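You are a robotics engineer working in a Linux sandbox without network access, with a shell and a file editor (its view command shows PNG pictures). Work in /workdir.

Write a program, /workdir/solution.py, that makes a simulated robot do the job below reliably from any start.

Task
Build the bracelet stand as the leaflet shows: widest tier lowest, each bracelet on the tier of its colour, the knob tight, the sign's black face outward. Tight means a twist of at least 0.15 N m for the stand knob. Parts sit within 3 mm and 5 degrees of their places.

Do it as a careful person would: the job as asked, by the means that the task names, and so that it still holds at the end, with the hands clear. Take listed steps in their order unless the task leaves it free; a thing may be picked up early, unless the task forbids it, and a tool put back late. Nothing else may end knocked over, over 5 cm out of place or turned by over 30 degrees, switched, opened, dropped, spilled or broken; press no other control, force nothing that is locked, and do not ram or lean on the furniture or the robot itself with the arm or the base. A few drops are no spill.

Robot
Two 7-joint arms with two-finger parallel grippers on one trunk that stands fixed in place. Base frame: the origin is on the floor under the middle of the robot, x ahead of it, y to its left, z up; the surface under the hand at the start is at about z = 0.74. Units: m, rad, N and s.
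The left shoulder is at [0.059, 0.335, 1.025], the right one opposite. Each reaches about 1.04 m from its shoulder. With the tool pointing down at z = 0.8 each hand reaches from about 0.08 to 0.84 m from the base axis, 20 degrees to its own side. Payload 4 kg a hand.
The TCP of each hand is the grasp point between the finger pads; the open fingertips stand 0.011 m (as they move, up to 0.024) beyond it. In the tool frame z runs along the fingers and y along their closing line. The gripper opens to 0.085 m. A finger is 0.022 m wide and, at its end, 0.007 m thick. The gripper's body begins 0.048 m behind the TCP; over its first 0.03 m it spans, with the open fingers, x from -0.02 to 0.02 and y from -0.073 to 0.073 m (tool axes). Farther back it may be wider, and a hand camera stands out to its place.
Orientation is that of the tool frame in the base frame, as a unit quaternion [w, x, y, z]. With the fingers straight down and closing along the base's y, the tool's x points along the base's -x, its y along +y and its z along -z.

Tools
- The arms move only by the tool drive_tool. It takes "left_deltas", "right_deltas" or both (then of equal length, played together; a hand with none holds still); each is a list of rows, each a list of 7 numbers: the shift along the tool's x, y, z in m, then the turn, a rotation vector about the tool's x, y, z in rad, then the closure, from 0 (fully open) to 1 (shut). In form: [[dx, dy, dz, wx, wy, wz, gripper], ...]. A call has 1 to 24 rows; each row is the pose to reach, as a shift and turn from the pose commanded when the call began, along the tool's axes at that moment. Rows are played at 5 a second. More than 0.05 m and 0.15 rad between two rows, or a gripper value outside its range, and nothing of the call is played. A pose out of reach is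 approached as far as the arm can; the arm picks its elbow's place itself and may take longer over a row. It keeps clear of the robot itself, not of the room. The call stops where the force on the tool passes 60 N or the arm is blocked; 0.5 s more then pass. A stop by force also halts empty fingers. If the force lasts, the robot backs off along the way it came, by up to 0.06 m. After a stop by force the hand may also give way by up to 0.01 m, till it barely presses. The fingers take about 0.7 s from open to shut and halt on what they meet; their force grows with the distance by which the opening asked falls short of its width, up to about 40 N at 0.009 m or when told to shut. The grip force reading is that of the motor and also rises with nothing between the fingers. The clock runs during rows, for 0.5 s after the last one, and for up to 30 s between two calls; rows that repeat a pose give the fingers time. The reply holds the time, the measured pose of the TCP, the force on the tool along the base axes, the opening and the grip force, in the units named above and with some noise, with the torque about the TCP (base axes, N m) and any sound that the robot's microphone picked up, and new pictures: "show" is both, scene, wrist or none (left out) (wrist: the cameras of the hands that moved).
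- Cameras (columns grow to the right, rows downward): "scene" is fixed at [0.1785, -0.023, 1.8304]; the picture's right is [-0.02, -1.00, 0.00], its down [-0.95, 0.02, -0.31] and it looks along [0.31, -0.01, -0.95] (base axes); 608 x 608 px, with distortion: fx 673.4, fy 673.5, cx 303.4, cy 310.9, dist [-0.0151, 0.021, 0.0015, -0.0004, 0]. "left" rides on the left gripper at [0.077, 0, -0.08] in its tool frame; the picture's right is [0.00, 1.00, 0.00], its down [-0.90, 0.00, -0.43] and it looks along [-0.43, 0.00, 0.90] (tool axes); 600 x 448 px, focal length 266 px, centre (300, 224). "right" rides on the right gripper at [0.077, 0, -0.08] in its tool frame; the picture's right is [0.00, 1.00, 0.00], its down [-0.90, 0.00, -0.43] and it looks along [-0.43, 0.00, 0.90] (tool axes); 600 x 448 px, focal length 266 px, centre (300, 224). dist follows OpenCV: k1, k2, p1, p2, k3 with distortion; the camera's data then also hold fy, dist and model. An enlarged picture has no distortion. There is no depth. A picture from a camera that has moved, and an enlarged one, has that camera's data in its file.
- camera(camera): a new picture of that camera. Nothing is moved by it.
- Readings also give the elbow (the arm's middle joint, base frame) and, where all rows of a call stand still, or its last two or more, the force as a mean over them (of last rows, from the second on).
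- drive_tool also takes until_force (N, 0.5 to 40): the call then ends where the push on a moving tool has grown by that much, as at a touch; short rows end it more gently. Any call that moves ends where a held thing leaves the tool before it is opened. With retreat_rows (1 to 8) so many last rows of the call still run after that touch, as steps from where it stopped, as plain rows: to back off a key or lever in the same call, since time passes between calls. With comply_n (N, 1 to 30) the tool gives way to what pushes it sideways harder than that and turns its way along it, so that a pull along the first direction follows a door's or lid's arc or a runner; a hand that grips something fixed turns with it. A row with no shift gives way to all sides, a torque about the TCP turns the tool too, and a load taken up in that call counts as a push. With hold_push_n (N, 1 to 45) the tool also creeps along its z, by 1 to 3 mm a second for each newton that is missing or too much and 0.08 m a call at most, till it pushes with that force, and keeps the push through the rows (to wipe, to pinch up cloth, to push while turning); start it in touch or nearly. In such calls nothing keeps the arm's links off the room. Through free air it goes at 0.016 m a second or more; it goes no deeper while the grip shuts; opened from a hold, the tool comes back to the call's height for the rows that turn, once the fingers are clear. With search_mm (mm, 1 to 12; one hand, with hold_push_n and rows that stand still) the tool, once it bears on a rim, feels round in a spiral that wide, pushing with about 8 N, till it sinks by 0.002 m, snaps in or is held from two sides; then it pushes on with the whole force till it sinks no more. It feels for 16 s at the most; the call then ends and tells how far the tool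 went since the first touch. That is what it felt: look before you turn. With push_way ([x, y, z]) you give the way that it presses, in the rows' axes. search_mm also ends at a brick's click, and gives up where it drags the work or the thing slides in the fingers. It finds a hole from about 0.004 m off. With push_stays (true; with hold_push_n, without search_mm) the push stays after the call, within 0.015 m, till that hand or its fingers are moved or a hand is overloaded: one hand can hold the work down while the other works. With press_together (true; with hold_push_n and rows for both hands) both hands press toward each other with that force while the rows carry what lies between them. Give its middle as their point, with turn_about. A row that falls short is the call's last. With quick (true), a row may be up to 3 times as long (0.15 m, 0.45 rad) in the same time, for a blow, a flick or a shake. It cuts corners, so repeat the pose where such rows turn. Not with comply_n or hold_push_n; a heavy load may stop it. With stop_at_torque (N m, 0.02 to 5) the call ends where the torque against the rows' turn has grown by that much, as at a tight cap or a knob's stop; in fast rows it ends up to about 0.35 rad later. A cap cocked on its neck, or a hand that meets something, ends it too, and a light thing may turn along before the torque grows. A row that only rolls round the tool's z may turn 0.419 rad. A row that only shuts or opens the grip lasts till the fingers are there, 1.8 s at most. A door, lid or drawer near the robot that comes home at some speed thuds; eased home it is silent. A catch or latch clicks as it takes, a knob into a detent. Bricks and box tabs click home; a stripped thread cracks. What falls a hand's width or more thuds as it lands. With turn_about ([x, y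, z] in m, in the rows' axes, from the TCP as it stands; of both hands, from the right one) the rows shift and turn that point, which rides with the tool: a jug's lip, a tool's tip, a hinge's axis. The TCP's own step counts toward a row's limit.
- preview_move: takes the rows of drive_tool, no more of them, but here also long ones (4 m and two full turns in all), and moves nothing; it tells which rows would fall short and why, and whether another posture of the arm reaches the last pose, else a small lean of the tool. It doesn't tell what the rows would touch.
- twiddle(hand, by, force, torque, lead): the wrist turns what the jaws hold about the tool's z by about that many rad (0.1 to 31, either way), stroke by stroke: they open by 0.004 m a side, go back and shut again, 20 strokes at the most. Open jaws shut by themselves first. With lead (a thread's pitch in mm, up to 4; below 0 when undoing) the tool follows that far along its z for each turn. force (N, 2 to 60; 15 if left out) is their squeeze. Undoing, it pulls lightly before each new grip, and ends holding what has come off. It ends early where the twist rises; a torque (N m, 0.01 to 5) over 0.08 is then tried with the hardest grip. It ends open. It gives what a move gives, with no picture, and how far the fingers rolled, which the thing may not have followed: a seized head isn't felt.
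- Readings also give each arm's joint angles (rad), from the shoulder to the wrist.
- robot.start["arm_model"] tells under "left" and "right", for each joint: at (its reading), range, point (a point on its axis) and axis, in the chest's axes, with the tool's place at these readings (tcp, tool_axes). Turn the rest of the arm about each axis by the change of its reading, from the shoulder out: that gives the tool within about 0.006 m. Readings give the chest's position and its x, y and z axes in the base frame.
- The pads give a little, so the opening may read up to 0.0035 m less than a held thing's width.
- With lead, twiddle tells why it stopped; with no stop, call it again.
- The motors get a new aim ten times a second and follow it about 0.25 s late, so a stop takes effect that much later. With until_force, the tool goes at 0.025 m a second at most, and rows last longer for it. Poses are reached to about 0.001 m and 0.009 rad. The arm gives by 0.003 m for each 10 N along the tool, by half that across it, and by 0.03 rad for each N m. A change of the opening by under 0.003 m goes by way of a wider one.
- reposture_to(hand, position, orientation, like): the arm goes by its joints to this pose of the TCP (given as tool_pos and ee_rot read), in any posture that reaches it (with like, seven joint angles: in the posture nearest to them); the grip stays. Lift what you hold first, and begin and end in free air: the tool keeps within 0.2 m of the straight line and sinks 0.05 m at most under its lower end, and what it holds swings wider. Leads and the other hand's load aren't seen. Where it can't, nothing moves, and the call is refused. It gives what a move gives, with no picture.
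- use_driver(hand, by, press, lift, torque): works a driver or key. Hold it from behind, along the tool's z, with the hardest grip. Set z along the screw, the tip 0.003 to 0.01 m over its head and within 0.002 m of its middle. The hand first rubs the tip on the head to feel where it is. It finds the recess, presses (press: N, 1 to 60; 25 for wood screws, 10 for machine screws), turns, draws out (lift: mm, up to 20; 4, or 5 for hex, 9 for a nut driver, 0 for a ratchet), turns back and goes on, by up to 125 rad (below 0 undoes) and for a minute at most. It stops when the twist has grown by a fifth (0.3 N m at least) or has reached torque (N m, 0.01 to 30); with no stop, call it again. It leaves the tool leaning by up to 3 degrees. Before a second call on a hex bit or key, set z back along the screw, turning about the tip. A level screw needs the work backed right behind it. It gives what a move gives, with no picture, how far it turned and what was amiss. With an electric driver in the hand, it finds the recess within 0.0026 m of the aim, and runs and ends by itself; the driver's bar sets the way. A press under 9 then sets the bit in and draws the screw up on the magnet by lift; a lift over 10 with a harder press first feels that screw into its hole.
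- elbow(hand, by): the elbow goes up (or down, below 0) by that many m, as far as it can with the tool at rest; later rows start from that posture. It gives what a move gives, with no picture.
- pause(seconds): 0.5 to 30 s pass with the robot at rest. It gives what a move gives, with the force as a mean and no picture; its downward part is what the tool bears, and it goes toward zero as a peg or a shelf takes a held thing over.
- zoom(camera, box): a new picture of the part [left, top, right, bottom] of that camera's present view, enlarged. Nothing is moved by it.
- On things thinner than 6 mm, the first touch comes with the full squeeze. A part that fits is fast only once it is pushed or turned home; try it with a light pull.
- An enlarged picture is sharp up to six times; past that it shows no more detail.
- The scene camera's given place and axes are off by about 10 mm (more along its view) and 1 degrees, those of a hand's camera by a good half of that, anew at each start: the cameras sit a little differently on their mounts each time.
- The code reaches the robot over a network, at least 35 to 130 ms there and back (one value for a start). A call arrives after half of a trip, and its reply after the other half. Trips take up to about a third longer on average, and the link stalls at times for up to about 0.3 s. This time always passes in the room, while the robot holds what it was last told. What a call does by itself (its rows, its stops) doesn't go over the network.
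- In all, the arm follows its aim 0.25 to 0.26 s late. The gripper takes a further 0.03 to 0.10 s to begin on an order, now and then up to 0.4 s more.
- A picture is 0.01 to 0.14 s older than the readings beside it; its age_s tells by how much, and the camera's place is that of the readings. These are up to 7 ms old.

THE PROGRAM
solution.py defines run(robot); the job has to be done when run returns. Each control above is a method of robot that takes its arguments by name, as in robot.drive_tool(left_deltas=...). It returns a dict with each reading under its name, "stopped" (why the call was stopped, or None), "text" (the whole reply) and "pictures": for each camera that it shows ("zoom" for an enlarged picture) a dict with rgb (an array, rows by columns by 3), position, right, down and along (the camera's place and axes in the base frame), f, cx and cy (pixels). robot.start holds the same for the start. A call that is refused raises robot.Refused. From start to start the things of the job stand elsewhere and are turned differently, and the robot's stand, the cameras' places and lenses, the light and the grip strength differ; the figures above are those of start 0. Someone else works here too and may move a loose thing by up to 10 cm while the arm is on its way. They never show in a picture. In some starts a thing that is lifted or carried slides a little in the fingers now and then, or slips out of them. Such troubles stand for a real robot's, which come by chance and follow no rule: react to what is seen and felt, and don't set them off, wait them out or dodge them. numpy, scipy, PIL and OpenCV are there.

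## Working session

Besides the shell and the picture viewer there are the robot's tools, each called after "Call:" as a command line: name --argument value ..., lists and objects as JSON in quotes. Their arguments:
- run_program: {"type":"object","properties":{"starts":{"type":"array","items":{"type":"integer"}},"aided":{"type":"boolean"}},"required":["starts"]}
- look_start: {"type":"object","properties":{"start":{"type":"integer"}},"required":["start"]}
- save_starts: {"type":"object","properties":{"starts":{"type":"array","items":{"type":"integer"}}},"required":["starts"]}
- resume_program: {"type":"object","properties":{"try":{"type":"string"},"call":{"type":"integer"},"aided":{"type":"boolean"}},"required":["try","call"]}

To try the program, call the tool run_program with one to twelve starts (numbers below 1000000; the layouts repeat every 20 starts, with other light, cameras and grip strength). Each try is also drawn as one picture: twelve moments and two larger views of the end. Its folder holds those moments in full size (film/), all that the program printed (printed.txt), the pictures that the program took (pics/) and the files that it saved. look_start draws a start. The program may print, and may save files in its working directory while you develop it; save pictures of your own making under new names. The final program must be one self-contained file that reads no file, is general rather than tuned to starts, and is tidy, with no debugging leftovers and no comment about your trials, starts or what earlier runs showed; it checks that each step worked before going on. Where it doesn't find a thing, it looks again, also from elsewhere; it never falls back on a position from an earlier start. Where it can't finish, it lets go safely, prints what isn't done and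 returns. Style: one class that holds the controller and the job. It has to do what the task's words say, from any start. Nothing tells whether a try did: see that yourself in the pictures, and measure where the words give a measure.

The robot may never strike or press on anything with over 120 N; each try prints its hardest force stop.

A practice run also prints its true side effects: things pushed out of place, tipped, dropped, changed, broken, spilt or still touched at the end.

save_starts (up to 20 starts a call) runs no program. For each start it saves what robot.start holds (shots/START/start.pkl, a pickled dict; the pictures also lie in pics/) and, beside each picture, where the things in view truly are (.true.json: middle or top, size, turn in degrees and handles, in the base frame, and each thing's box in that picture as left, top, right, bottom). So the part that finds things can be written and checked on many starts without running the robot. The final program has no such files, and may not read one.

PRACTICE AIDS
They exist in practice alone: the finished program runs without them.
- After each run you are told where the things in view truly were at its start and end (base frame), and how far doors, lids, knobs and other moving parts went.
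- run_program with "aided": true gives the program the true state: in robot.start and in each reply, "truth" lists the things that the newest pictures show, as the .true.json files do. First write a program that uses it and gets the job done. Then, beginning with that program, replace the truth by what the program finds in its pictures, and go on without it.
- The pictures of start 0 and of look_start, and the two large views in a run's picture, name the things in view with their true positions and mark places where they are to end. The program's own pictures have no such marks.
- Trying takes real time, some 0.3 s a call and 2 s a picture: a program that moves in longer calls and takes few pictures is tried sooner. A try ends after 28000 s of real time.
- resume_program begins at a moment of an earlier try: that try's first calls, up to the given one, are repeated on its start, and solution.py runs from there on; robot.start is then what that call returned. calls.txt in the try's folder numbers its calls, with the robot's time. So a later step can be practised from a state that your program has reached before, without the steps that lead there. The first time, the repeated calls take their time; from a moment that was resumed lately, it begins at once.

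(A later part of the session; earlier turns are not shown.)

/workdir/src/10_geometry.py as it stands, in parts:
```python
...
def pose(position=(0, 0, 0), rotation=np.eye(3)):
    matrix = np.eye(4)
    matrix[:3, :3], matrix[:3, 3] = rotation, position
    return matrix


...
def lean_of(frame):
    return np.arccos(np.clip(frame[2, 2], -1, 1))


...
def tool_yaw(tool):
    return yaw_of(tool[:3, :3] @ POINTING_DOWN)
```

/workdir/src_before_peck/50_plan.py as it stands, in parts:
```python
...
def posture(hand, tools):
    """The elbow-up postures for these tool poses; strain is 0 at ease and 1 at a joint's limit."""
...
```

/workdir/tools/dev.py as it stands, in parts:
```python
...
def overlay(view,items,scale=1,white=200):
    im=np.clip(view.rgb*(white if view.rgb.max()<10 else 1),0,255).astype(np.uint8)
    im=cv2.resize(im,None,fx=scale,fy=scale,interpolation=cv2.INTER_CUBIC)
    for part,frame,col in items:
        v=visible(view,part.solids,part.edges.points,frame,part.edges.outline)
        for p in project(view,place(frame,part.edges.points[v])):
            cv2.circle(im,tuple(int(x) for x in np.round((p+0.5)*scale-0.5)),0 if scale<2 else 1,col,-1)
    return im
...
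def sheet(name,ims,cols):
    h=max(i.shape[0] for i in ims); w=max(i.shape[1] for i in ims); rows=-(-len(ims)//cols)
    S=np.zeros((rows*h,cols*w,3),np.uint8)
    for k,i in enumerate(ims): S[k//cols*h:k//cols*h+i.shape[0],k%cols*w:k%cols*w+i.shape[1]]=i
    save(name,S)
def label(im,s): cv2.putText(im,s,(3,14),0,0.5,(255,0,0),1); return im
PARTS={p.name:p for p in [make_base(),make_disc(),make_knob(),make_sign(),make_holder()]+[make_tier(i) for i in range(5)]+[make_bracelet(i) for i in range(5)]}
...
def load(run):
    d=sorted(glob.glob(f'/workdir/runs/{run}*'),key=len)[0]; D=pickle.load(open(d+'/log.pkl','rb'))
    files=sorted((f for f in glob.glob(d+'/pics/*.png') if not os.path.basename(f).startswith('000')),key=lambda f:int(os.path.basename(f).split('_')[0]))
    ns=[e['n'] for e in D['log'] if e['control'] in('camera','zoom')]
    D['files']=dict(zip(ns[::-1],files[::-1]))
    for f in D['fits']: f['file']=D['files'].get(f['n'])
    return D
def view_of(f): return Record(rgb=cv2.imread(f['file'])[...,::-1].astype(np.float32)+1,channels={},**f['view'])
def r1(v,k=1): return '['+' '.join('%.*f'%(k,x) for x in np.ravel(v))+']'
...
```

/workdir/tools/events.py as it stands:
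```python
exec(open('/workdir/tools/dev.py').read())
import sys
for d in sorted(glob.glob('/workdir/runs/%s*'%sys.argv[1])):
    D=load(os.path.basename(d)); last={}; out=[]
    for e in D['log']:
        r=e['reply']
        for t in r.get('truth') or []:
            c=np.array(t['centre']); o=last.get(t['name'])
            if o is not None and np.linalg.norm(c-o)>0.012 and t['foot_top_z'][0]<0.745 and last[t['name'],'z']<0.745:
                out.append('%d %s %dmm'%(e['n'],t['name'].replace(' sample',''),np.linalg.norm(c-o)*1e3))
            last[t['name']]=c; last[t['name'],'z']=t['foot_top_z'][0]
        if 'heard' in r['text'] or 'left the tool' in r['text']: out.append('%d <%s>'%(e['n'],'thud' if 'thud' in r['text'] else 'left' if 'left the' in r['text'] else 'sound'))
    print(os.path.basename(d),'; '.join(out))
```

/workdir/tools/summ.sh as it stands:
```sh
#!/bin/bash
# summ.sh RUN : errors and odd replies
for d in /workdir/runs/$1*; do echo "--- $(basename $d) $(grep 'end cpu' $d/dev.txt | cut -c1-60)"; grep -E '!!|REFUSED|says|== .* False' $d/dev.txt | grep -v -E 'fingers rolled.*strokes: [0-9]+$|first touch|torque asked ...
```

```bash
cd /workdir; tools/summ.sh 018 130; python3 tools/events.py 018 | cut -c1-300
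```

```text
--- 018_start100  675 1356.6 end cpu 176 real 2433
  80  173.1    drive_tool says: stopped in row 5 (left hand): the torque grew by the amount asked; the commanded pose is now the m
  81  174.8    drive_tool says: stopped in row 6 (left hand): the torque grew by the amount asked; the commanded pose is now the m
 146  284.6    drive_tool says: stopped in row 5 (right hand): the torque grew by the amount asked; the commanded pose is now the 
 206  388.9    drive_tool says: stopped in row 8 (right hand): the torque grew by the amount asked; the commanded pose is now the 
 242  446.5 inspect == yellow bracelet False 0.85 seen [0.3 2.5 -0.1] [0.1 -0.1 1.6] TRUE off seat [0.8 1.0 -0.2] yaw 1 tilt 0; ba
 260  467.3 inspect == yellow bracelet False 0.83 seen [0.9 2.3 0.0] [-0.0 -0.1 -1.9] TRUE off seat [0.8 1.0 -0.2] yaw -1 tilt 0; 
 300  528.5    drive_tool says: stopped in row 8 (right hand): the torque grew by the amount asked; the commanded pose is now the 
 398  691.9 inspect == white bracelet False 0.72 seen [1.6 1.5 -0.1] [-0.2 -0.0 2.0] TRUE off seat [1.8 1.0 -0.2] yaw -1 tilt 0; b
 519 1059.9 !! measure_stand the stand isn't where it was
 563 1135.0 !! measure_stand the stand isn't where it was
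 595 1200.5 !! measure_stand the stand isn't where it was
 628 1266.7 !! measure_stand the stand isn't where it was
 664 1331.4 !! measure_stand the stand isn't where it was
--- 018_start101  500 1100.2 end cpu 158 real 2000
 281  545.2 inspect == pink bracelet False 1.03 seen [2.6 1.6 -0.2] [-0.2 0.1 -2.0] TRUE off seat [2.8 1.3 -0.2] yaw -1 tilt 0; ba
 443  997.3 !! measure_stand the stand isn't where it was
--- 018_start102  633 1315.8 end cpu 198 real 2343
 119  247.6 inspect == purple bracelet False 0.76 seen [-2.3 -0.2 -1.7] [-0.1 0.3 -0.3] TRUE off seat [-3.0 -1.0 -0.2] yaw -2 tilt
 208  406.9 !! play it slipped out of the fingers
 209  407.6    drive_tool says: stopped in row 1 (left hand): the held thing left the tool; the commanded pose is now the measured
 227  442.2 !! measure_held it doesn't sit in the fingers as it should
 232  451.8    drive_tool says: right hand out of reach, approached as far as the arm can: row 5 (row 5: joint 4 at its end (1 is 
 248  485.5    drive_tool says: stopped in row 7 (left hand): the held thing left the tool; the commanded pose is now the measured
 248  485.5 !! play it slipped out of the fingers
 272  532.1    drive_tool says: stopped in row 5 (right hand): the torque grew by the amount asked; the commanded pose is now the 
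 556 1166.9 !! measure_stand the stand isn't where it was
 583 1220.2    drive_tool says: stopped in row 8 (left hand): the held thing left the tool; the commanded pose is now the measured
 583 1220.2 !! play it slipped out of the fingers
 600 1249.4 !! pick the fingers didn't close on it
 618 1282.2 !! pick the fingers didn't close on it
 631 1309.5 !! pick it has been moved
--- 018_start103  462 1006.2 end cpu 150 real 1873
 132  270.0    drive_tool says: stopped in row 5 (right hand): the torque grew by the amount asked; the commanded pose is now the 
 189  365.4    drive_tool says: stopped in row 7 (right hand): the torque grew by the amount asked; the commanded pose is now the 
 246  466.4    drive_tool says: stopped in row 7 (right hand): the torque grew by the amount asked; the commanded pose is now the 
--- 018_start104  488 1113.6 end cpu 167 real 2054
 269  544.3    drive_tool says: stopped in row 7 (right hand): the torque grew by the amount asked; the commanded pose is now the 
 303  605.1 inspect == pink bracelet False 1.21 seen [-0.6 -1.3 -0.1] [-0.1 0.1 -6.1] TRUE off seat [-0.2 -1.7 -0.2] yaw -7 tilt 0
--- 018_start106  791 1558.5 end cpu 183 real 2920
 112  236.6 inspect == purple bracelet False 0.90 seen [0.6 -2.6 -1.7] [-0.2 -0.1 -3.9] TRUE off seat [0.8 -1.4 -0.2] yaw -4 tilt 
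 193  362.1 inspect == teal bracelet False 0.81 seen [-0.2 -0.3 -2.5] [-0.1 -0.2 -4.0] TRUE off seat [-0.1 0.7 -0.2] yaw -4 tilt 0
 226  416.2    drive_tool says: heard: thud | stopped in row 10 (left hand): the held thing left the tool; the commanded pose is n
 226  416.2 !! play it slipped out of the fingers
 242  447.7 !! play it slipped out of the fingers
 243  448.6    drive_tool says: stopped in row 2 (right hand): the held thing left the tool; the commanded pose is now the measure
 298  543.4 inspect == yellow bracelet False 0.87 seen [0.0 -0.5 0.6] [0.0 -0.0 4.4] TRUE off seat [0.8 -0.7 -0.2] yaw 5 tilt 0; b
 520 1097.3 !! measure_stand the stand isn't where it was
 524 1110.0    drive_tool says: left hand out of reach, approached as far as the arm can: row 1 (row 1: joint 6 at its end (1 is a
 527 1112.8    drive_tool says: left hand out of reach, approached as far as the arm can: row 1 (row 1: joint 6 at its end (1 is a
 529 1114.7    drive_tool says: left hand out of reach, approached as far as the arm can: row 1 (row 1: joint 6 at its end (1 is a
 532 1118.3    drive_tool says: left hand out of reach, approached as far as the arm can: row 5 (row 5: joint 6 at its end (1 is a
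 534 1120.2    drive_tool says: left hand out of reach, approached as far as the arm can: row 1 (row 1: joint 6 at its end (1 is a
 539 1124.9    drive_tool says: left hand out of reach, approached as far as the arm can: row 1 (row 1: joint 6 at its end (1 is a
 541 1127.0    drive_tool says: the left forearm leant on something, up to 35 N | hardest press of base, trunk or arm so far: 31 N
 542 1128.1    drive_tool says: left hand out of reach, approached as far as the arm can: row 2 (row 2: joint 6 at its end (1 is a
 543 1129.1    drive_tool says: hardest press of base, trunk or arm so far: 31 N
 544 1129.9    drive_tool says: left hand out of reach, approached as far as the arm can: row 1 (row 1: joint 6 at its end (1 is a
 545 1131.0    drive_tool says: hardest press of base, trunk or arm so far: 31 N
 546 1131.7    drive_tool says: left hand out of reach, approached as far as the arm can: row 1 (row 1: joint 6 at its end (1 is a
 547 1132.7    drive_tool says: hardest press of base, trunk or arm so far: 31 N
 548 1133.4    drive_tool says: left hand out of reach, approached as far as the arm can: row 1 (row 1: joint 6 at its end (1 is a
 549 1134.5    drive_tool says: hardest press of base, trunk or arm so far: 31 N
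 550 1135.3    drive_tool says: left hand out of reach, approached as far as the arm can: row 1 (row 1: joint 6 at its end (1 is a
 551 1136.3    drive_tool says: hardest press of base, trunk or arm so far: 31 N
 552 1138.0    drive_tool says: hardest press of base, trunk or arm so far: 31 N | stopped in row 6 (left hand): the force on the 
 553 1139.0    drive_tool says: hardest press of base, trunk or arm so far: 31 N
 554 1139.7    drive_tool says: left hand out of reach, approached as far as the arm can: row 1 (row 1: joint 6 at its end (1 is a
 555 1140.8    drive_tool says: hardest press of base, trunk or arm so far: 31 N
 556 1141.6    drive_tool says: left hand out of reach, approached as far as the arm can: row 1 (row 1: joint 6 at its end (1 is a
 557 1142.7    drive_tool says: hardest press of base, trunk or arm so far: 31 N
 558 1143.4    drive_tool says: left hand out of reach, approached as far as the arm can: row 1 (row 1: joint 6 at its end (1 is a
 559 1144.4    drive_tool says: left hand out of reach, approached as far as the arm can: row 2 (row 2: joint 6 at its end (1 is a
 560 1145.5    drive_tool says: hardest press of base, trunk or arm so far: 31 N
 561 1146.3    drive_tool says: left hand out of reach, approached as far as the arm can: row 1 (row 1: joint 6 at its end (1 is a
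 562 1148.4    drive_tool says: the left forearm leant on something, up to 21 N | hardest press of base, trunk or arm so far: 31 N
 563 1149.4    drive_tool says: the left forearm leant on something, up to 21 N | hardest press of base, trunk or arm so far: 31 N
 564 1150.4    drive_tool says: hardest press of base, trunk or arm so far: 31 N
 565 1151.5    drive_tool says: hardest press of base, trunk or arm so far: 31 N
 566 1152.3    drive_tool says: left hand out of reach, approached as far as the arm can: row 1 (row 1: joint 6 at its end (1 is a
 567 1153.4    drive_tool says: hardest press of base, trunk or arm so far: 31 N
 568 1154.2    drive_tool says: left hand out of reach, approached as far as the arm can: row 1 (row 1: joint 6 at its end (1 is a
 569 1155.3    drive_tool says: hardest press of base, trunk or arm so far: 31 N
 570 1156.1    drive_tool says: left hand out of reach, approached as far as the arm can: row 1 (row 1: joint 6 at its end (1 is a
 571 1157.0    drive_tool says: hardest press of base, trunk or arm so far: 31 N
 572 1158.6    drive_tool says: hardest press of base, trunk or arm so far: 31 N | stopped in row 5 (left hand): the force on the 
 573 1159.6    drive_tool says: hardest press of base, trunk or arm so far: 31 N
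 574 1160.5    drive_tool says: hardest press of base, trunk or arm so far: 31 N
 575 1161.7    drive_tool says: hardest press of base, trunk or arm so far: 31 N
 576 1162.6    drive_tool says: hardest press of base, trunk or arm so far: 31 N
 577 1163.7    drive_tool says: hardest press of base, trunk or arm so far: 31 N
 578 1164.7    drive_tool says: left hand out of reach, approached as far as the arm can: row 2 (row 2: joint 6 at its end (1 is a
 579 1165.6    drive_tool says: hardest press of base, trunk or arm so far: 31 N
 580 1166.4    drive_tool says: left hand out of reach, approached as far as the arm can: row 1 (row 1: joint 6 at its end (1 is a
 581 1167.3    drive_tool says: hardest press of base, trunk or arm so far: 31 N
 582 1169.5    drive_tool says: the left forearm leant on something, up to 30 N | hardest press of base, trunk or arm so far: 31 N
 583 1170.5    drive_tool says: the left forearm leant on something, up to 32 N | hardest press of base, trunk or arm so far: 31 N
 584 1171.4    drive_tool says: the left forearm leant on something, up to 32 N | hardest press of base, trunk or arm so far: 31 N
 585 1172.2    drive_tool says: left hand out of reach, approached as far as the arm can: row 1 (row 1: joint 6 at its end (1 is a
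 586 1173.0    drive_tool says: left hand out of reach, approached as far as the arm can: row 1 (row 1: joint 6 at its end (1 is a
 587 1174.1    drive_tool says: hardest press of base, trunk or arm so far: 31 N
 588 1175.2    drive_tool says: hardest press of base, trunk or arm so far: 31 N
 589 1175.9    drive_tool says: left hand out of reach, approached as far as the arm can: row 1 (row 1: joint 6 at its end (1 is a
 590 1177.0    drive_tool says: hardest press of base, trunk or arm so far: 31 N
 591 1178.0    drive_tool says: hardest press of base, trunk or arm so far: 31 N
 592 1179.8    drive_tool says: hardest press of base, trunk or arm so far: 31 N | stopped in row 6 (left hand): the force on the 
 593 1180.8    drive_tool says: hardest press of base, trunk or arm so far: 31 N
 594 1181.8    drive_tool says: hardest press of base, trunk or arm so far: 31 N
 595 1182.7    drive_tool says: hardest press of base, trunk or arm so far: 31 N
 596 1183.7    drive_tool says: hardest press of base, trunk or arm so far: 31 N
 597 1184.7    drive_tool says: hardest press of base, trunk or arm so far: 31 N
 598 1185.7    drive_tool says: hardest press of base, trunk or arm so far: 31 N
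 599 1188.1    drive_tool says: hardest press of base, trunk or arm so far: 31 N | stopped in row 8 (left hand): the force on the 
 600 1192.3    drive_tool says: the left forearm leant on something, up to 26 N | hardest press of base, trunk or arm so far: 31 N
 601 1193.0    drive_tool says: left hand out of reach, approached as far as the arm can: row 1 (row 1: joint 6 at its end (1 is a
 602 1194.5    drive_tool says: the left forearm leant on something, up to 15 N | hardest press of base, trunk or arm so far: 31 N
 603 1195.5    drive_tool says: hardest press of base, trunk or arm so far: 31 N | stopped in row 2 (left hand): the force on the 
 604 1196.5    drive_tool says: hardest press of base, trunk or arm so far: 31 N
 605 1197.4    drive_tool says: hardest press of base, trunk or arm so far: 31 N
 606 1198.8    drive_tool says: left hand out of reach, approached as far as the arm can: row 3 (row 3: joint 6 at its end (1 is a
 607 1210.8    reposture_to says: hardest press of base, trunk or arm so far: 31 N
 608 1211.9    pause says: hardest press of base, trunk or arm so far: 31 N
 610 1219.8    drive_tool says: hardest press of base, trunk or arm so far: 31 N
 611 1220.9    drive_tool says: hardest press of base, trunk or arm so far: 31 N
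 612 1222.2    pause says: hardest press of base, trunk or arm so far: 31 N
 615 1228.0    drive_tool says: hardest press of base, trunk or arm so far: 31 N
 616 1229.0    pause says: hardest press of base, trunk or arm so far: 31 N
 617 1229.0 !! pick it has been moved
 618 1231.6    drive_tool says: left hand out of reach, approached as far as the arm can: row 5 (row 5: joint 6 at its end (1 is a
 619 1243.4    reposture_to says: hardest press of base, trunk or arm so far: 31 N
 620 1244.5    pause says: hardest press of base, trunk or arm so far: 31 N
 622 1252.0    drive_tool says: hardest press of base, trunk or arm so far: 31 N
 623 1252.7    drive_tool says: hardest press of base, trunk or arm so far: 31 N
 624 1253.8    pause says: hardest press of base, trunk or arm so far: 31 N
 627 1260.6    drive_tool says: hardest press of base, trunk or arm so far: 31 N
 628 1264.8    drive_tool says: hardest press of base, trunk or arm so far: 31 N
 629 1266.8    drive_tool says: hardest press of base, trunk or arm so far: 31 N
 630 1267.8    pause says: hardest press of base, trunk or arm so far: 31 N
 632 1269.2    drive_tool says: hardest press of base, trunk or arm so far: 31 N
 633 1271.0    drive_tool says: hardest press of base, trunk or arm so far: 31 N
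 634 1272.2    drive_tool says: hardest press of base, trunk or arm so far: 31 N
 635 1274.1    drive_tool says: hardest press of base, trunk or arm so far: 31 N
 636 1282.2    drive_tool says: hardest press of base, trunk or arm so far: 31 N
 637 1286.2    drive_tool says: hardest press of base, trunk or arm so far: 31 N
 638 1287.2    pause says: hardest press of base, trunk or arm so far: 31 N
 639 1287.2 !! measure_stand the stand isn't where it was
 640 1292.6    drive_tool says: hardest press of base, trunk or arm so far: 31 N
 641 1296.3    drive_tool says: hardest press of base, trunk or arm so far: 31 N
 642 1297.5    drive_tool says: hardest press of base, trunk or arm so far: 31 N
 643 1298.5    drive_tool says: hardest press of base, trunk or arm so far: 31 N
 644 1299.4    drive_tool says: hardest press of base, trunk or arm so far: 31 N
 645 1300.4    drive_tool says: hardest press of base, trunk or arm so far: 31 N
 646 1301.3    drive_tool says: hardest press of base, trunk or arm so far: 31 N
 647 1302.3    drive_tool says: hardest press of base, trunk or arm so far: 31 N
< truncated lines 156-165 >
...tool says: hardest press of base, trunk or arm so far: 31 N
 658 1313.1    drive_tool says: hardest press of base, trunk or arm so far: 31 N
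 659 1314.0    drive_tool says: hardest press of base, trunk or arm so far: 31 N
 660 1315.0    drive_tool says: hardest press of base, trunk or arm so far: 31 N
 661 1316.2    drive_tool says: hardest press of base, trunk or arm so far: 31 N | stopped in row 3 (left hand): the force on the 
 662 1317.1    drive_tool says: hardest press of base, trunk or arm so far: 31 N
 663 1318.1    drive_tool says: hardest press of base, trunk or arm so far: 31 N
 664 1319.1    drive_tool says: hardest press of base, trunk or arm so far: 31 N
 665 1320.0    drive_tool says: hardest press of base, trunk or arm so far: 31 N
 666 1321.3    drive_tool says: hardest press of base, trunk or arm so far: 31 N | stopped in row 3 (left hand): the force on the 
 667 1322.2    drive_tool says: hardest press of base, trunk or arm so far: 31 N
 668 1323.5    drive_tool says: hardest press of base, trunk or arm so far: 31 N | stopped in row 4 (left hand): the force on the 
 669 1324.4    drive_tool says: hardest press of base, trunk or arm so far: 31 N
 670 1325.4    drive_tool says: hardest press of base, trunk or arm so far: 31 N
 671 1326.3    drive_tool says: hardest press of base, trunk or arm so far: 31 N
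 672 1327.3    drive_tool says: hardest press of base, trunk or arm so far: 31 N
 673 1328.3    drive_tool says: hardest press of base, trunk or arm so far: 31 N
 674 1329.2    drive_tool says: hardest press of base, trunk or arm so far: 31 N
 675 1330.2    drive_tool says: hardest press of base, trunk or arm so far: 31 N
 676 1331.1    drive_tool says: hardest press of base, trunk or arm so far: 31 N
 677 1332.1    drive_tool says: hardest press of base, trunk or arm so far: 31 N
 678 1333.3    drive_tool says: hardest press of base, trunk or arm so far: 31 N | stopped in row 3 (left hand): the force on the 
 679 1334.3    drive_tool says: hardest press of base, trunk or arm so far: 31 N
 680 1335.2    drive_tool says: hardest press of base, trunk or arm so far: 31 N
 681 1336.4    drive_tool says: hardest press of base, trunk or arm so far: 31 N | stopped in row 3 (left hand): the force on the 
 682 1337.3    drive_tool says: hardest press of base, trunk or arm so far: 31 N
 683 1338.5    drive_tool says: hardest press of base, trunk or arm so far: 31 N | stopped in row 3 (left hand): the force on the 
 684 1339.5    drive_tool says: hardest press of base, trunk or arm so far: 31 N
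 685 1340.5    drive_tool says: hardest press of base, trunk or arm so far: 31 N
 686 1341.4    drive_tool says: hardest press of base, trunk or arm so far: 31 N
 687 1342.6    drive_tool says: hardest press of base, trunk or arm so far: 31 N | stopped in row 3 (left hand): the force on the 
 688 1343.5    drive_tool says: hardest press of base, trunk or arm so far: 31 N
 689 1344.5    drive_tool says: hardest press of base, trunk or arm so far: 31 N
 690 1345.5    drive_tool says: hardest press of base, trunk or arm so far: 31 N
 691 1346.5    drive_tool says: hardest press of base, trunk or arm so far: 31 N
 692 1347.7    drive_tool says: hardest press of base, trunk or arm so far: 31 N | stopped in row 3 (left hand): the force on the 
 693 1348.6    drive_tool says: hardest press of base, trunk or arm so far: 31 N
 694 1349.6    drive_tool says: hardest press of base, trunk or arm so far: 31 N
 695 1350.5    drive_tool says: hardest press of base, trunk or arm so far: 31 N
 696 1351.5    drive_tool says: hardest press of base, trunk or arm so far: 31 N
 697 1352.7    drive_tool says: hardest press of base, trunk or arm so far: 31 N | stopped in row 3 (left hand): the force on the 
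 698 1353.6    drive_tool says: hardest press of base, trunk or arm so far: 31 N
 699 1354.9    drive_tool says: hardest press of base, trunk or arm so far: 31 N | stopped in row 3 (left hand): the force on the 
 700 1355.8    drive_tool says: hardest press of base, trunk or arm so far: 31 N
 701 1356.8    drive_tool says: hardest press of base, trunk or arm so far: 31 N
 702 1357.7    drive_tool says: hardest press of base, trunk or arm so far: 31 N
 703 1358.9    drive_tool says: hardest press of base, trunk or arm so far: 31 N | stopped in row 3 (left hand): the force on the 
 704 1359.8    drive_tool says: hardest press of base, trunk or arm so far: 31 N
 705 1360.8    drive_tool says: hardest press of base, trunk or arm so far: 31 N
 706 1362.3    drive_tool says: hardest press of base, trunk or arm so far: 31 N | stopped in row 5 (left hand): the force on the 
 707 1363.2    drive_tool says: hardest press of base, trunk or arm so far: 31 N
 708 1364.2    drive_tool says: hardest press of base, trunk or arm so far: 31 N
 709 1365.1    drive_tool says: hardest press of base, trunk or arm so far: 31 N
 710 1366.1    drive_tool says: hardest press of base, trunk or arm so far: 31 N
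 711 1367.0    drive_tool says: hardest press of base, trunk or arm so far: 31 N
 712 1368.0    drive_tool says: hardest press of base, trunk or arm so far: 31 N
 713 1369.0    drive_tool says: hardest press of base, trunk or arm so far: 31 N
 714 1369.9    drive_tool says: hardest press of base, trunk or arm so far: 31 N
 715 1370.9    drive_tool says: hardest press of base, trunk or arm so far: 31 N
 716 1372.2    drive_tool says: hardest press of base, trunk or arm so far: 31 N | stopped in row 4 (left hand): the force on the 
 717 1373.3    drive_tool says: hardest press of base, trunk or arm so far: 31 N | stopped in row 2 (left hand): the force on the 
 718 1374.3    drive_tool says: hardest press of base, trunk or arm so far: 31 N
 719 1375.2    drive_tool says: hardest press of base, trunk or arm so far: 31 N
 720 1378.4    drive_tool says: left hand out of reach, approached as far as the arm can: row 6 (row 6: joint 6 at its end (1 is a
 721 1389.6    reposture_to says: hardest press of base, trunk or arm so far: 31 N
 722 1390.7    pause says: hardest press of base, trunk or arm so far: 31 N
 724 1398.6    drive_tool says: hardest press of base, trunk or arm so far: 31 N
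 725 1399.3    drive_tool says: hardest press of base, trunk or arm so far: 31 N
 726 1400.4    pause says: hardest press of base, trunk or arm so far: 31 N
 729 1406.9    drive_tool says: hardest press of base, trunk or arm so far: 31 N
 730 1411.8    drive_tool says: hardest press of base, trunk or arm so far: 31 N
 731 1413.4    drive_tool says: hardest press of base, trunk or arm so far: 31 N
 732 1414.4    pause says: hardest press of base, trunk or arm so far: 31 N
 734 1415.6    drive_tool says: hardest press of base, trunk or arm so far: 31 N
 735 1417.5    drive_tool says: hardest press of base, trunk or arm so far: 31 N
 736 1419.4    drive_tool says: hardest press of base, trunk or arm so far: 31 N
 737 1421.4    drive_tool says: hardest press of base, trunk or arm so far: 31 N
 738 1429.1    drive_tool says: hardest press of base, trunk or arm so far: 31 N
 739 1433.2    drive_tool says: hardest press of base, trunk or arm so far: 31 N
 740 1434.3    pause says: hardest press of base, trunk or arm so far: 31 N
 741 1434.3 !! measure_stand the stand isn't where it was
 742 1439.7    drive_tool says: hardest press of base, trunk or arm so far: 31 N
 743 1443.4    drive_tool says: hardest press of base, trunk or arm so far: 31 N
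 744 1444.6    drive_tool says: hardest press of base, trunk or arm so far: 31 N
 745 1445.5    drive_tool says: hardest press of base, trunk or arm so far: 31 N
 746 1446.5    drive_tool says: hardest press of base, trunk or arm so far: 31 N
 747 1447.4    drive_tool says: hardest press of base, trunk or arm so far: 31 N
 748 1448.4    drive_tool says: hardest press of base, trunk or arm so far: 31 N
 749 1449.4    drive_tool says: hardest press of base, trunk or arm so far: 31 N
 750 1451.5    drive_tool says: hardest press of base, trunk or arm so far: 31 N
 751 1455.7    drive_tool says: hardest press of base, trunk or arm so far: 31 N
 752 1459.9    drive_tool says: hardest press of base, trunk or arm so far: 31 N
 753 1461.8    drive_tool says: hardest press of base, trunk or arm so far: 31 N
 754 1462.8    drive_tool says: hardest press of base, trunk or arm so far: 31 N
 755 1463.8    drive_tool says: hardest press of base, trunk or arm so far: 31 N
 756 1467.0    drive_tool says: left hand out of reach, approached as far as the arm can: row 5 (row 5: joint 6 at its end (1 is a
 757 1479.3    reposture_to says: hardest press of base, trunk or arm so far: 31 N
 758 1480.4    pause says: hardest press of base, trunk or arm so far: 31 N
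 760 1487.3    drive_tool says: hardest press of base, trunk or arm so far: 31 N
 761 1491.0    drive_tool says: hardest press of base, trunk or arm so far: 31 N
 762 1492.1    pause says: hardest press of base, trunk or arm so far: 31 N
 765 1497.1    drive_tool says: hardest press of base, trunk or arm so far: 31 N
 766 1498.2    pause says: hardest press of base, trunk or arm so far: 31 N
 768 1499.2    drive_tool says: hardest press of base, trunk or arm so far: 31 N
 769 1501.0    drive_tool says: hardest press of base, trunk or arm so far: 31 N
 770 1502.2    drive_tool says: hardest press of base, trunk or arm so far: 31 N
 771 1504.1    drive_tool says: hardest press of base, trunk or arm so far: 31 N
 772 1508.7    drive_tool says: hardest press of base, trunk or arm so far: 31 N
 773 1513.4    drive_tool says: hardest press of base, trunk or arm so far: 31 N
 774 1514.5    pause says: hardest press of base, trunk or arm so far: 31 N
 775 1514.5 !! measure_stand the stand isn't where it was
 776 1519.9    drive_tool says: hardest press of base, trunk or arm so far: 31 N
 777 1523.6    drive_tool says: hardest press of base, trunk or arm so far: 31 N
 778 1524.8    drive_tool says: hardest press of base, trunk or arm so far: 31 N
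 779 1525.8    drive_tool says: hardest press of base, trunk or arm so far: 31 N
 780 1526.7    drive_tool says: hardest press of base, trunk or arm so far: 31 N
 781 1527.7    drive_tool says: hardest press of base, trunk or arm so far: 31 N
 782 1528.6    drive_tool says: hardest press of base, trunk or arm so far: 31 N
 783 1529.6    drive_tool says: hardest press of base, trunk or arm so far: 31 N
 784 1531.8    drive_tool says: hardest press of base, trunk or arm so far: 31 N
 785 1535.9    drive_tool says: hardest press of base, trunk or arm so far: 31 N
 786 1540.1    drive_tool says: hardest press of base, trunk or arm so far: 31 N
 787 1542.7    drive_tool says: hardest press of base, trunk or arm so far: 31 N | stopped in row 8 (left hand): the force on the 
 788 1543.6    drive_tool says: hardest press of base, trunk or arm so far: 31 N
 789 1544.6    drive_tool says: hardest press of base, trunk or arm so far: 31 N
 790 1546.6    drive_tool says: left hand out of reach, approached as far as the arm can: row 4 (row 4: joint 6 at its end (1 is a
 791 1558.5    reposture_to says: hardest press of base, trunk or arm so far: 31 N
--- 018_start107  486 1143.2 end cpu 171 real 2011
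  30   89.0 !! calibrate its views of the tiers disagree
 158  364.4    drive_tool says: stopped in row 7 (right hand): the torque grew by the amount asked; the commanded pose is now the 
 276  583.2    drive_tool says: stopped in row 8 (right hand): the torque grew by the amount asked; the commanded pose is now the 
--- 018_start110  485 1048.0 end cpu 153 real 1999
 169  349.0    drive_tool says: left hand out of reach, approached as far as the arm can: row 5 (row 5: joint 6 at its end (1 is a
 191  390.7    drive_tool says: stopped in row 8 (left hand): the torque grew by the amount asked; the commanded pose is now the m
 253  494.1    drive_tool says: stopped in row 7 (right hand): the torque grew by the amount asked; the commanded pose is now the 
 349  651.4 inspect == white bracelet False 0.86 seen [0.9 -0.5 0.3] [0.2 0.0 4.3] TRUE off seat [1.8 -1.0 -0.2] yaw 1 tilt 0; bas
--- 018_start114  556 1155.8 end cpu 162 real 2117
  76  171.4    drive_tool says: stopped in row 5 (left hand): the torque grew by the amount asked; the commanded pose is now the m
  86  186.2    drive_tool says: stopped in row 5 (left hand): the torque grew by the amount asked; the commanded pose is now the m
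  93  195.4    drive_tool says: left hand out of reach, approached as far as the arm can: row 6 (row 6: joint 6 at its end (1 is a
 128  253.4 inspect == purple bracelet False 0.73 seen [1.7 -0.3 -2.5] [-0.0 0.1 -0.2] TRUE off seat [-0.1 -0.5 -0.2] yaw -1 tilt 
 170  320.9    drive_tool says: stopped in row 5 (right hand): the torque grew by the amount asked; the commanded pose is now the 
 176  327.7 inspect == teal tier False 0.74 seen [-0.4 0.1 -2.6] [-0.3 -0.6 2.3] TRUE off seat [0.0 0.3 0.0] yaw 3 tilt 0; base [5
 227  418.3 !! measure_stand the stand isn't where it was
 256  472.4    drive_tool says: stopped in row 7 (left hand): the torque grew by the amount asked; the commanded pose is now the m
 292  534.9 inspect == yellow bracelet False 0.79 seen [0.1 0.4 -0.5] [0.1 -0.2 -4.0] TRUE off seat [-0.0 -1.4 -0.2] yaw -3 tilt 0
 332  594.0    drive_tool says: stopped in row 8 (right hand): the torque grew by the amount asked; the commanded pose is now the 
--- 018_start115  615 1291.5 end cpu 183 real 2435
 459 1004.8 !! measure_stand the stand isn't where it was
 492 1068.4 !! measure_stand the stand isn't where it was
 523 1128.8 !! measure_stand the stand isn't where it was
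 559 1191.1 !! measure_stand the stand isn't where it was
--- 018_start116  335  764.0 end cpu 119 real 1236
 128  292.6 !! insert it won't go into its place
 133  304.6    drive_tool says: right hand out of reach, approached as far as the arm can: row 7 (row 7: joint 4 at its end (1 is 
 150  338.8 !! measure_stand the stand isn't where it was
 229  540.4 !! insert it won't go into its place
 260  610.2 !! measure_stand the stand isn't where it was
 329  744.9 !! insert it won't go into its place
 334  756.2    drive_tool says: right hand out of reach, approached as far as the arm can: row 7 (row 7: joint 4 at its end (1 is 
--- 018_start117  587 1270.9 end cpu 179 real 2310
 112  237.8 inspect == purple bracelet False 0.74 seen [2.2 0.2 -0.7] [0.0 0.0 -2.1] TRUE off seat [1.9 -0.3 -0.2] yaw -2 tilt 0; 
 455  996.8 !! measure_stand the stand isn't where it was
 486 1059.2 !! measure_stand the stand isn't where it was
 517 1120.4 !! measure_stand the stand isn't where it was
 548 1186.2 !! measure_stand the stand isn't where it was
 576 1243.9 !! measure_stand the stand isn't where it was
018_start100 
018_start101 
018_start102 61 purple tier 45mm; 62 purple tier 19mm; 209 <left>; 248 <left>; 583 <left>
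018_start103 
018_start104 
018_start106 226 <thud>; 243 <left>
018_start107 23 yellow tier 36mm; 24 yellow tier 14mm
018_start110 
018_start114 
018_start115 
018_start116 230 yellow tier 29mm
018_start117 
```

```bash
cd /workdir && cat > tools/summ.sh <<'E'
#!/bin/bash
# summ.sh RUN : errors and odd replies
for d in /workdir/runs/$1*; do echo "--- $(basename $d) $(grep 'end cpu' $d/dev.txt | cut -c1-60) reach:$(grep -c 'out of reach' $d/dev.txt) leant:$(grep -c 'leant' $d/dev.txt) work_in:$(grep -c ' work_in' $d/dev.txt) corr:$(grep -c '== .* False' $d/dev.txt)"; grep -E '!!|REFUSED|says' $d/dev.txt | sed -E 's/hardest press of base, trunk or arm so far: [0-9]+ N( \| )?//; s/drive_tool says: //' | grep -v -E 'fingers rolled.*strokes: [0-9]+$|first touch|torque asked|torque grew|out of reach|leant|says: *$|^ *[0-9]+ +[0-9.]+ *$|changed by as much|force on the' | cut -c1-${2:-110} | head -12; done
E
grep -A14 '==== begin sign' runs/018_start100/dev.txt | cut -c1-150 | head -32; grep -h 'fit base' runs/018_start1{00,01,03,04,07,10,14,15,17}/dev.txt | awk '$1>400' | awk '{print $8}' | tr '\n' ' '
```

```text
 500 1026.2 ==== begin sign cpu 141 real 1909
 502 1027.2 survey off: [] clutter 2015
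 502 1027.2 plan sign: left yaw 90 lean 60 seat 0
 506 1038.4    fit sign pic 506 share 0.70 moved [2.1 -0.6 -0.0] err[0.1 0.4 -0.0] yaw+0.4 tilt 0/0
 506 1038.4    fit sign pic 506 share 0.71 moved [-1.9 -0.6 -0.0] err[0.1 0.4 -0.0] yaw+0.3 tilt 0/0
 507 1038.4    fit sign pic 507 share 0.82 moved [0.4 -0.4 -0.0] err[0.5 -0.1 -0.1] yaw+0.3 tilt 0/0
 507 1038.4 measure sign err[0.5 -0.1 -0.1] yaw+0.3 tilt 0/0
 507 1038.4 plan sign: left yaw 90 lean 60 seat 0
 511 1047.3    fit sign pic 511 share 0.70 moved [-0.4 0.5 -0.0] err[0.2 0.4 -0.1] yaw+0.3 tilt 0/0
 512 1048.5 settle left [-0.9 0.1 -1.1] 0.19 deg
 513 1050.3 creep False left [657.9 59.5 789.9] w15.2 F[-0.2 0.7 0.0]
 514 1051.3 grip left [657.9 59.6 789.9] w4.4 F[0.1 0.0 -0.1] gf 28
 515 1053.3 creep False left [658.5 61.1 814.8] w4.4 F[0.5 0.3 -0.2]
 519 1059.9    fit base pic 519 share 0.42 moved [-0.7 -0.0 0.0] err[-0.1 0.9 -0.7] yaw+1.0 tilt 0/0
 519 1059.9 !! measure_stand the stand isn't where it was
--
 543 1099.0 ==== begin sign cpu 147 real 1999
 545 1100.0 survey off: [] clutter 2033
 545 1100.0 plan sign: right yaw -90 lean 65 seat 0
 549 1111.6    fit sign pic 549 share 0.40 moved [-1.1 1.0 -0.0] err[-4.6 1.9 -0.1] yaw+4.9 tilt 0/0
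 549 1111.6    fit sign pic 549 share 0.78 moved [-0.5 0.6 -0.1] err[-0.0 -0.4 -0.1] yaw+1.1 tilt 0/0
 550 1111.6    fit sign pic 550 share 0.81 moved [0.4 -0.2 -0.0] err[0.4 -0.6 -0.1] yaw+0.7 tilt 0/0
 550 1111.6 measure sign err[0.4 -0.6 -0.1] yaw+0.7 tilt 0/0
 550 1111.6 plan sign: right yaw -89 lean 65 seat 0
 554 1120.9    fit sign pic 554 share 0.44 moved [-0.1 0.4 0.0] err[0.2 -0.2 -0.1] yaw+0.7 tilt 0/0
 556 1123.7 settle left [1.1 -0.0 0.3] 0.30 deg
 557 1125.5 creep False right [658.8 -9.9 787.4] w14.4 F[-0.1 -0.8 -0.3]
 558 1126.5 grip right [658.5 -9.9 787.3] w4.3 F[-1.2 -0.9 -1.5] gf 28
 559 1128.5 creep False right [659.6 -10.8 812.0] w4.7 F[-1.1 0.4 -0.3]
 563 1135.0    fit base pic 563 share 0.26 moved [0.0 -1.7 -0.0] err[0.6 -0.7 -0.7] yaw+0.2 tilt 0/0
 563 1135.0 !! measure_stand the stand isn't where it was
--
0.98 0.78 0.42 0.26 0.37 0.00 0.40 0.42 0.50 0.92 1.00 0.50 0.92 0.94 0.71 0.61 0.84 0.72 0.79 0.50 1.00 1.00 0.85 0.53 0.98 0.93 0.72 0.70 0.78 0.53 1.00 0.87 0.71 0.45 0.40 0.42 0.42 0.55 0.89 0.95 0.94 0.37 0.34 0.45 0.37 0.37 
```

```bash
cd /workdir && cat > /tmp/sb.py <<'E'
exec(open('/workdir/tools/dev.py').read())
ims=[]
for run,n in (('018_start100',519),('018_start101',443),('018_start106',520),('018_start115',459),('018_start117',455),('018_start102',556)):
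    D=load(run)
    f=[f for f in D['fits'] if f['n']==n and f['part']=='base'][0]
    v=view_of(f); p=PARTS['base']
    ims.append(label(overlay(v,[(p,f['truth'],(0,255,0)),(p,f['found'],(255,0,0))]),'%s %d %.2f'%(run,n,f['share'])))
sheet('/tmp/a.png',ims,3)
E
python3 /tmp/sb.py
```

```text
(no output)
```

View /tmp/a.png

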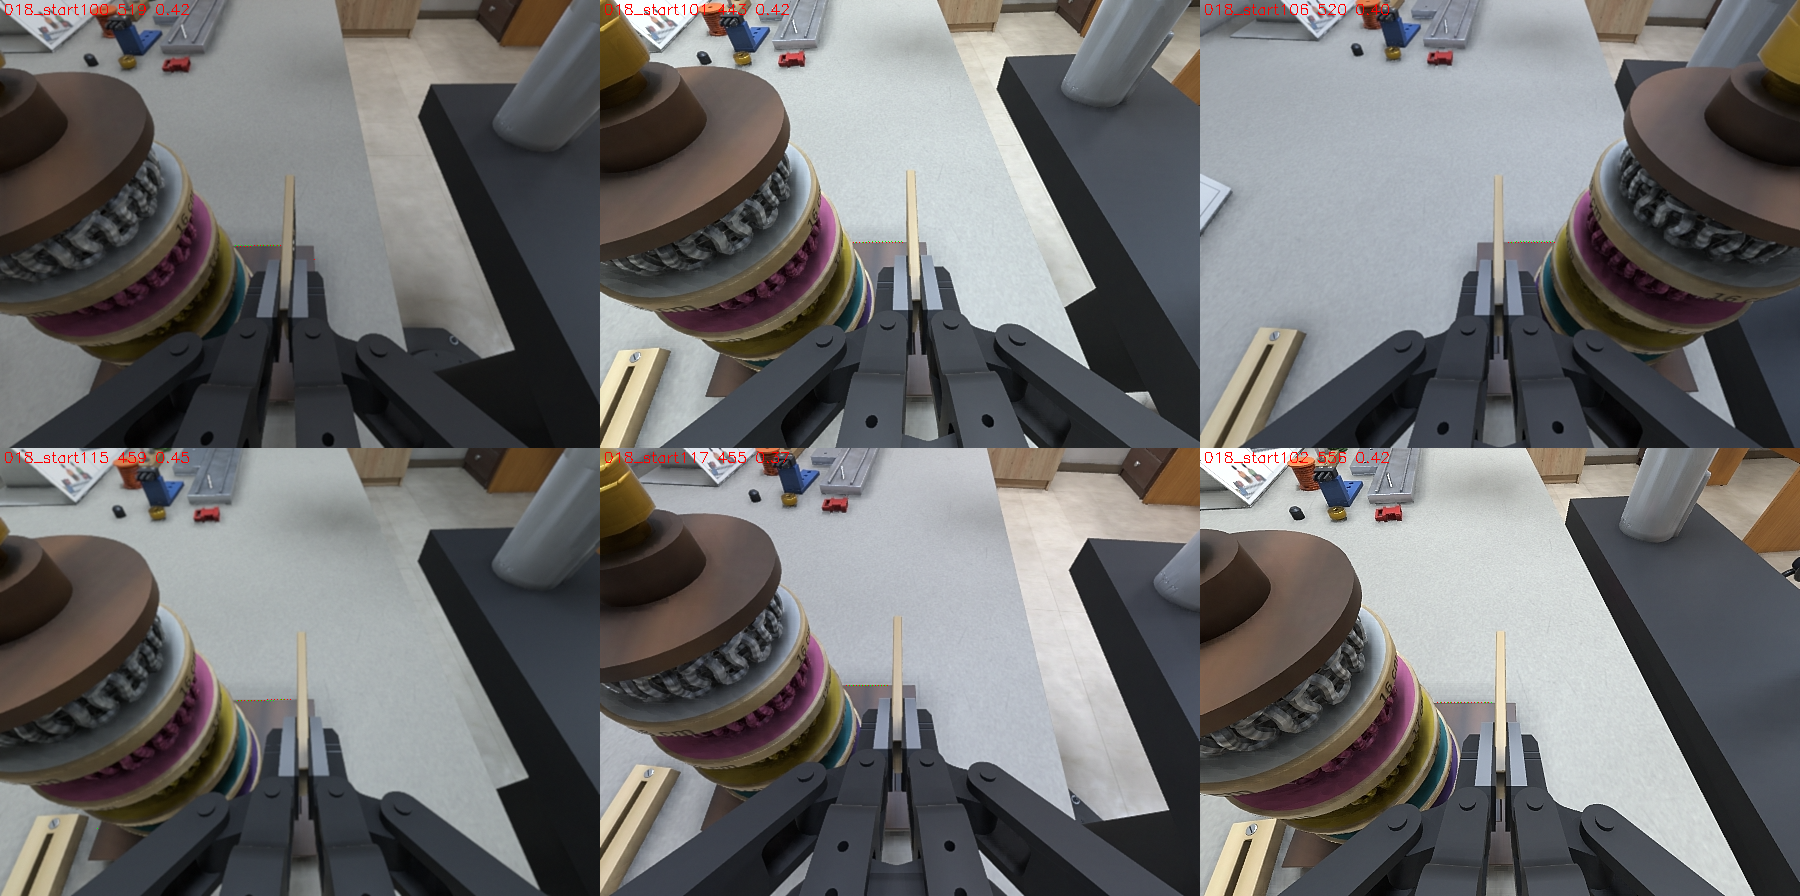

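```bash
cd /workdir && cat > /tmp/arm.py <<'E'
exec(open('/workdir/tools/dev.py').read())
import sys
D=load(sys.argv[1]); a,b=int(sys.argv[2]),int(sys.argv[3]); h=sys.argv[4]
for e in D['log']:
    r=e['reply']
    if a<=e['n']<=b and e['control'] not in('camera','zoom','pause'):
        w,x,y,z=r[h+'_ee_rot']; T=pose(r[h+'_tool_pos'],Rotation.from_quat([x,y,z,w]).as_matrix()); P=posture(h,T)
        print(e['n'],e['control'][:5],r1(T[:3,3]*1e3,0),'yaw %.0f lean %.0f'%(np.degrees(tool_yaw(T)),180-np.degrees(lean_of(T))),'elb',r1(r[h+'_elbow'],2),'model',r1(P.elbow,2),'eff %.1f'%P.effort,'q',r1(r[h+'_joint angles'],2),'LEANT' if 'leant' in r['text'] else '','OOR' if 'out of reach' in r['text'] else '')
E
python3 /tmp/arm.py 018_start106 500 545 left; grep 'plan sign' runs/018*/dev.txt | awk '{print $1,$6,$8,$10}' | uniq | sed 's/runs.018_//; s/.dev.txt://' | tr '\n' ';'; python3 -c "
import pickle;S=pickle.load(open('shots/0/start.pkl','rb'))
for j in S['arm_model']['left']['joints'] if 'joints' in S['arm_model']['left'] else S['arm_model']['left']: print(j)"
```

```text
501 drive [330 550 1100] yaw 90 lean 0 elb [0.05 0.40 1.44] model [0.04 0.43 1.43] eff 0.0 q [-1.57 0.19 -1.06 1.57 0.17 1.47 2.08]  
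502 repos [330 550 1100] yaw 90 lean 0 elb [0.05 0.40 1.44] model [0.04 0.43 1.43] eff 0.0 q [-1.57 0.19 -1.06 1.57 0.17 1.47 2.08]  
505 drive [510 142 872] yaw -171 lean 38 elb [0.13 0.09 1.36] model [0.20 0.19 1.39] eff 0.2 q [1.32 0.62 0.88 2.21 -0.10 0.01 -0.72]  
506 drive [503 111 843] yaw -165 lean 40 elb [0.10 0.02 1.31] model [0.19 0.12 1.36] eff 0.1 q [1.46 0.81 0.95 2.14 -0.24 0.08 -0.85]  
510 drive [557 89 835] yaw -90 lean 60 elb [0.28 -0.03 1.03] model [0.34 0.02 1.09] eff 22.1 q [1.03 1.54 1.29 0.55 -0.36 1.93 -1.95]  
513 drive [557 89 811] yaw -90 lean 60 elb [0.29 -0.02 1.02] model [0.34 0.02 1.07] eff 1.8 q [1.03 1.57 1.28 0.53 -0.38 1.92 -1.98]  
514 drive [558 89 790] yaw -90 lean 60 elb [0.29 -0.02 1.00] model [0.34 0.02 1.05] eff 1.8 q [1.01 1.60 1.26 0.50 -0.39 1.92 -2.01]  
515 drive [558 89 790] yaw -90 lean 60 elb [0.29 -0.02 1.00] model [0.34 0.02 1.05] eff 1.8 q [1.01 1.60 1.26 0.50 -0.39 1.92 -2.01]  
516 drive [558 89 816] yaw -90 lean 60 elb [0.29 -0.02 1.02] model [0.34 0.02 1.07] eff 1.9 q [1.02 1.56 1.27 0.52 -0.37 1.93 -1.98]  
517 drive [488 25 946] yaw 169 lean 60 elb [0.19 0.18 1.39] model [0.11 0.13 1.39] eff 0.5 q [0.90 0.50 -0.13 2.30 2.11 0.89 -2.76]  
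518 drive [377 89 878] yaw 94 lean 60 elb [0.31 0.62 1.20] model [0.32 0.64 1.17] eff 0.9 q [-0.83 1.16 -1.15 2.32 2.65 -0.11 -1.06]  
521 drive [470 71 951] yaw -178 lean 60 elb [0.38 0.25 1.29] model [0.06 0.11 1.38] eff 0.5 q [0.28 0.91 -1.23 2.28 1.87 1.76 -2.52]  
522 drive [558 89 816] yaw -90 lean 60 elb [0.37 0.05 1.08] model [0.34 0.02 1.08] eff 1.7 q [0.76 1.44 -0.20 0.51 0.90 2.01 -2.40]  
523 drive [557 91 804] yaw -90 lean 68 elb [0.32 -0.00 1.00] model [0.34 0.02 1.00] eff 24.5 q [0.94 1.61 0.91 0.33 0.03 2.04 -2.10]  
524 drive [557 91 804] yaw -90 lean 68 elb [0.32 -0.00 1.00] model [0.34 0.02 1.01] eff 24.5 q [0.94 1.61 0.91 0.33 0.03 2.04 -2.11]  OOR
525 drive [556 91 804] yaw -90 lean 68 elb [0.32 -0.00 1.00] model [0.34 0.02 1.00] eff 24.9 q [0.93 1.62 0.90 0.31 0.02 2.06 -2.10]  
526 drive [556 91 804] yaw -90 lean 68 elb [0.32 0.00 1.00] model [0.34 0.02 1.00] eff 24.8 q [0.93 1.62 0.91 0.31 0.02 2.06 -2.10]  
527 drive [556 91 804] yaw -90 lean 68 elb [0.32 0.00 1.00] model [0.34 0.02 1.00] eff 24.8 q [0.93 1.62 0.91 0.31 0.02 2.06 -2.10]  OOR
528 drive [556 92 802] yaw -91 lean 68 elb [0.32 -0.00 1.00] model [0.34 0.02 1.00] eff 24.7 q [0.93 1.62 0.91 0.32 0.03 2.05 -2.10]  
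529 drive [556 91 803] yaw -91 lean 68 elb [0.32 -0.00 1.00] model [0.34 0.02 1.00] eff 24.7 q [0.93 1.62 0.91 0.32 0.03 2.05 -2.10]  OOR
530 drive [556 93 804] yaw -90 lean 68 elb [0.32 -0.00 1.00] model [0.34 0.02 1.01] eff 24.6 q [0.93 1.61 0.90 0.33 0.02 2.05 -2.10]  
531 drive [558 90 804] yaw -91 lean 68 elb [0.32 0.00 1.01] model [0.34 0.02 1.00] eff 24.8 q [0.91 1.61 0.74 0.30 0.17 2.06 -2.13]  
532 drive [557 89 800] yaw -91 lean 68 elb [0.32 -0.00 1.00] model [0.34 0.02 1.00] eff 24.5 q [0.93 1.62 0.90 0.31 0.04 2.05 -2.10]  OOR
533 drive [559 88 805] yaw -91 lean 67 elb [0.32 0.00 1.01] model [0.34 0.02 1.00] eff 24.5 q [0.91 1.60 0.74 0.31 0.18 2.05 -2.13]  
534 drive [559 88 805] yaw -91 lean 67 elb [0.32 0.00 1.01] model [0.34 0.02 1.00] eff 24.5 q [0.92 1.60 0.74 0.31 0.18 2.05 -2.13]  OOR
535 drive [558 89 805] yaw -90 lean 67 elb [0.32 0.00 1.01] model [0.34 0.02 1.01] eff 24.5 q [0.91 1.60 0.74 0.31 0.17 2.05 -2.14]  
536 drive [558 90 804] yaw -90 lean 67 elb [0.32 -0.00 1.00] model [0.34 0.02 1.01] eff 24.5 q [0.93 1.61 0.91 0.32 0.02 2.05 -2.10]  
537 drive [556 91 803] yaw -91 lean 68 elb [0.32 -0.00 1.00] model [0.34 0.02 1.01] eff 24.5 q [0.93 1.62 0.90 0.33 0.03 2.04 -2.10]  
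538 drive [559 89 805] yaw -90 lean 67 elb [0.33 0.00 1.01] model [0.34 0.02 1.00] eff 24.9 q [0.91 1.61 0.77 0.29 0.14 2.06 -2.13]  
539 drive [558 89 805] yaw -90 lean 67 elb [0.33 0.00 1.01] model [0.34 0.02 1.00] eff 24.8 q [0.91 1.61 0.77 0.29 0.14 2.06 -2.13]  OOR
540 drive [556 91 804] yaw -90 lean 68 elb [0.32 -0.00 1.00] model [0.34 0.02 1.00] eff 24.6 q [0.93 1.62 0.90 0.32 0.04 2.05 -2.11]  
541 drive [559 82 812] yaw -91 lean 67 elb [0.31 -0.01 1.00] model [0.34 0.02 1.01] eff 24.8 q [0.96 1.62 1.13 0.31 -0.18 2.05 -2.05] LEANT 
542 drive [557 89 804] yaw -91 lean 67 elb [0.32 0.00 1.01] model [0.34 0.02 1.00] eff 24.7 q [0.92 1.60 0.78 0.31 0.14 2.05 -2.12] LEANT OOR
543 drive [557 92 802] yaw -90 lean 68 elb [0.32 -0.00 1.00] model [0.34 0.02 1.01] eff 24.4 q [0.93 1.61 0.89 0.32 0.04 2.05 -2.11]  
544 drive [557 92 802] yaw -90 lean 68 elb [0.32 -0.00 1.00] model [0.34 0.02 1.00] eff 24.6 q [0.93 1.61 0.89 0.32 0.04 2.05 -2.11]  OOR
545 drive [556 91 804] yaw -91 lean 68 elb [0.32 -0.00 1.00] model [0.34 0.02 1.00] eff 24.7 q [0.93 1.61 0.89 0.33 0.04 2.05 -2.10]  
start100 left 90 60;start100 right -90 65;start100 right -89 65;start100 left 91 60;start100 right -89 65;start100 right -90 65;start100 left 90 60;start101 left 90 60;start102 left 90 60;start102 left 84 55;start102 left 90 55;start103 left 90 55;start104 right -90 55;start106 left -90 60;start106 left -92 60;start106 left -95 60;start106 left -94 60;start107 left 90 55;start110 left 90 55;start114 left 90 55;start115 left 90 60;start115 left 89 60;start117 left 90 60;start117 right -90 60;start117 left 90 60;start117 right -90 60;start117 left 90 60;start117 left 91 60;at
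range
point
axis
slides
tcp
tool_axes
```

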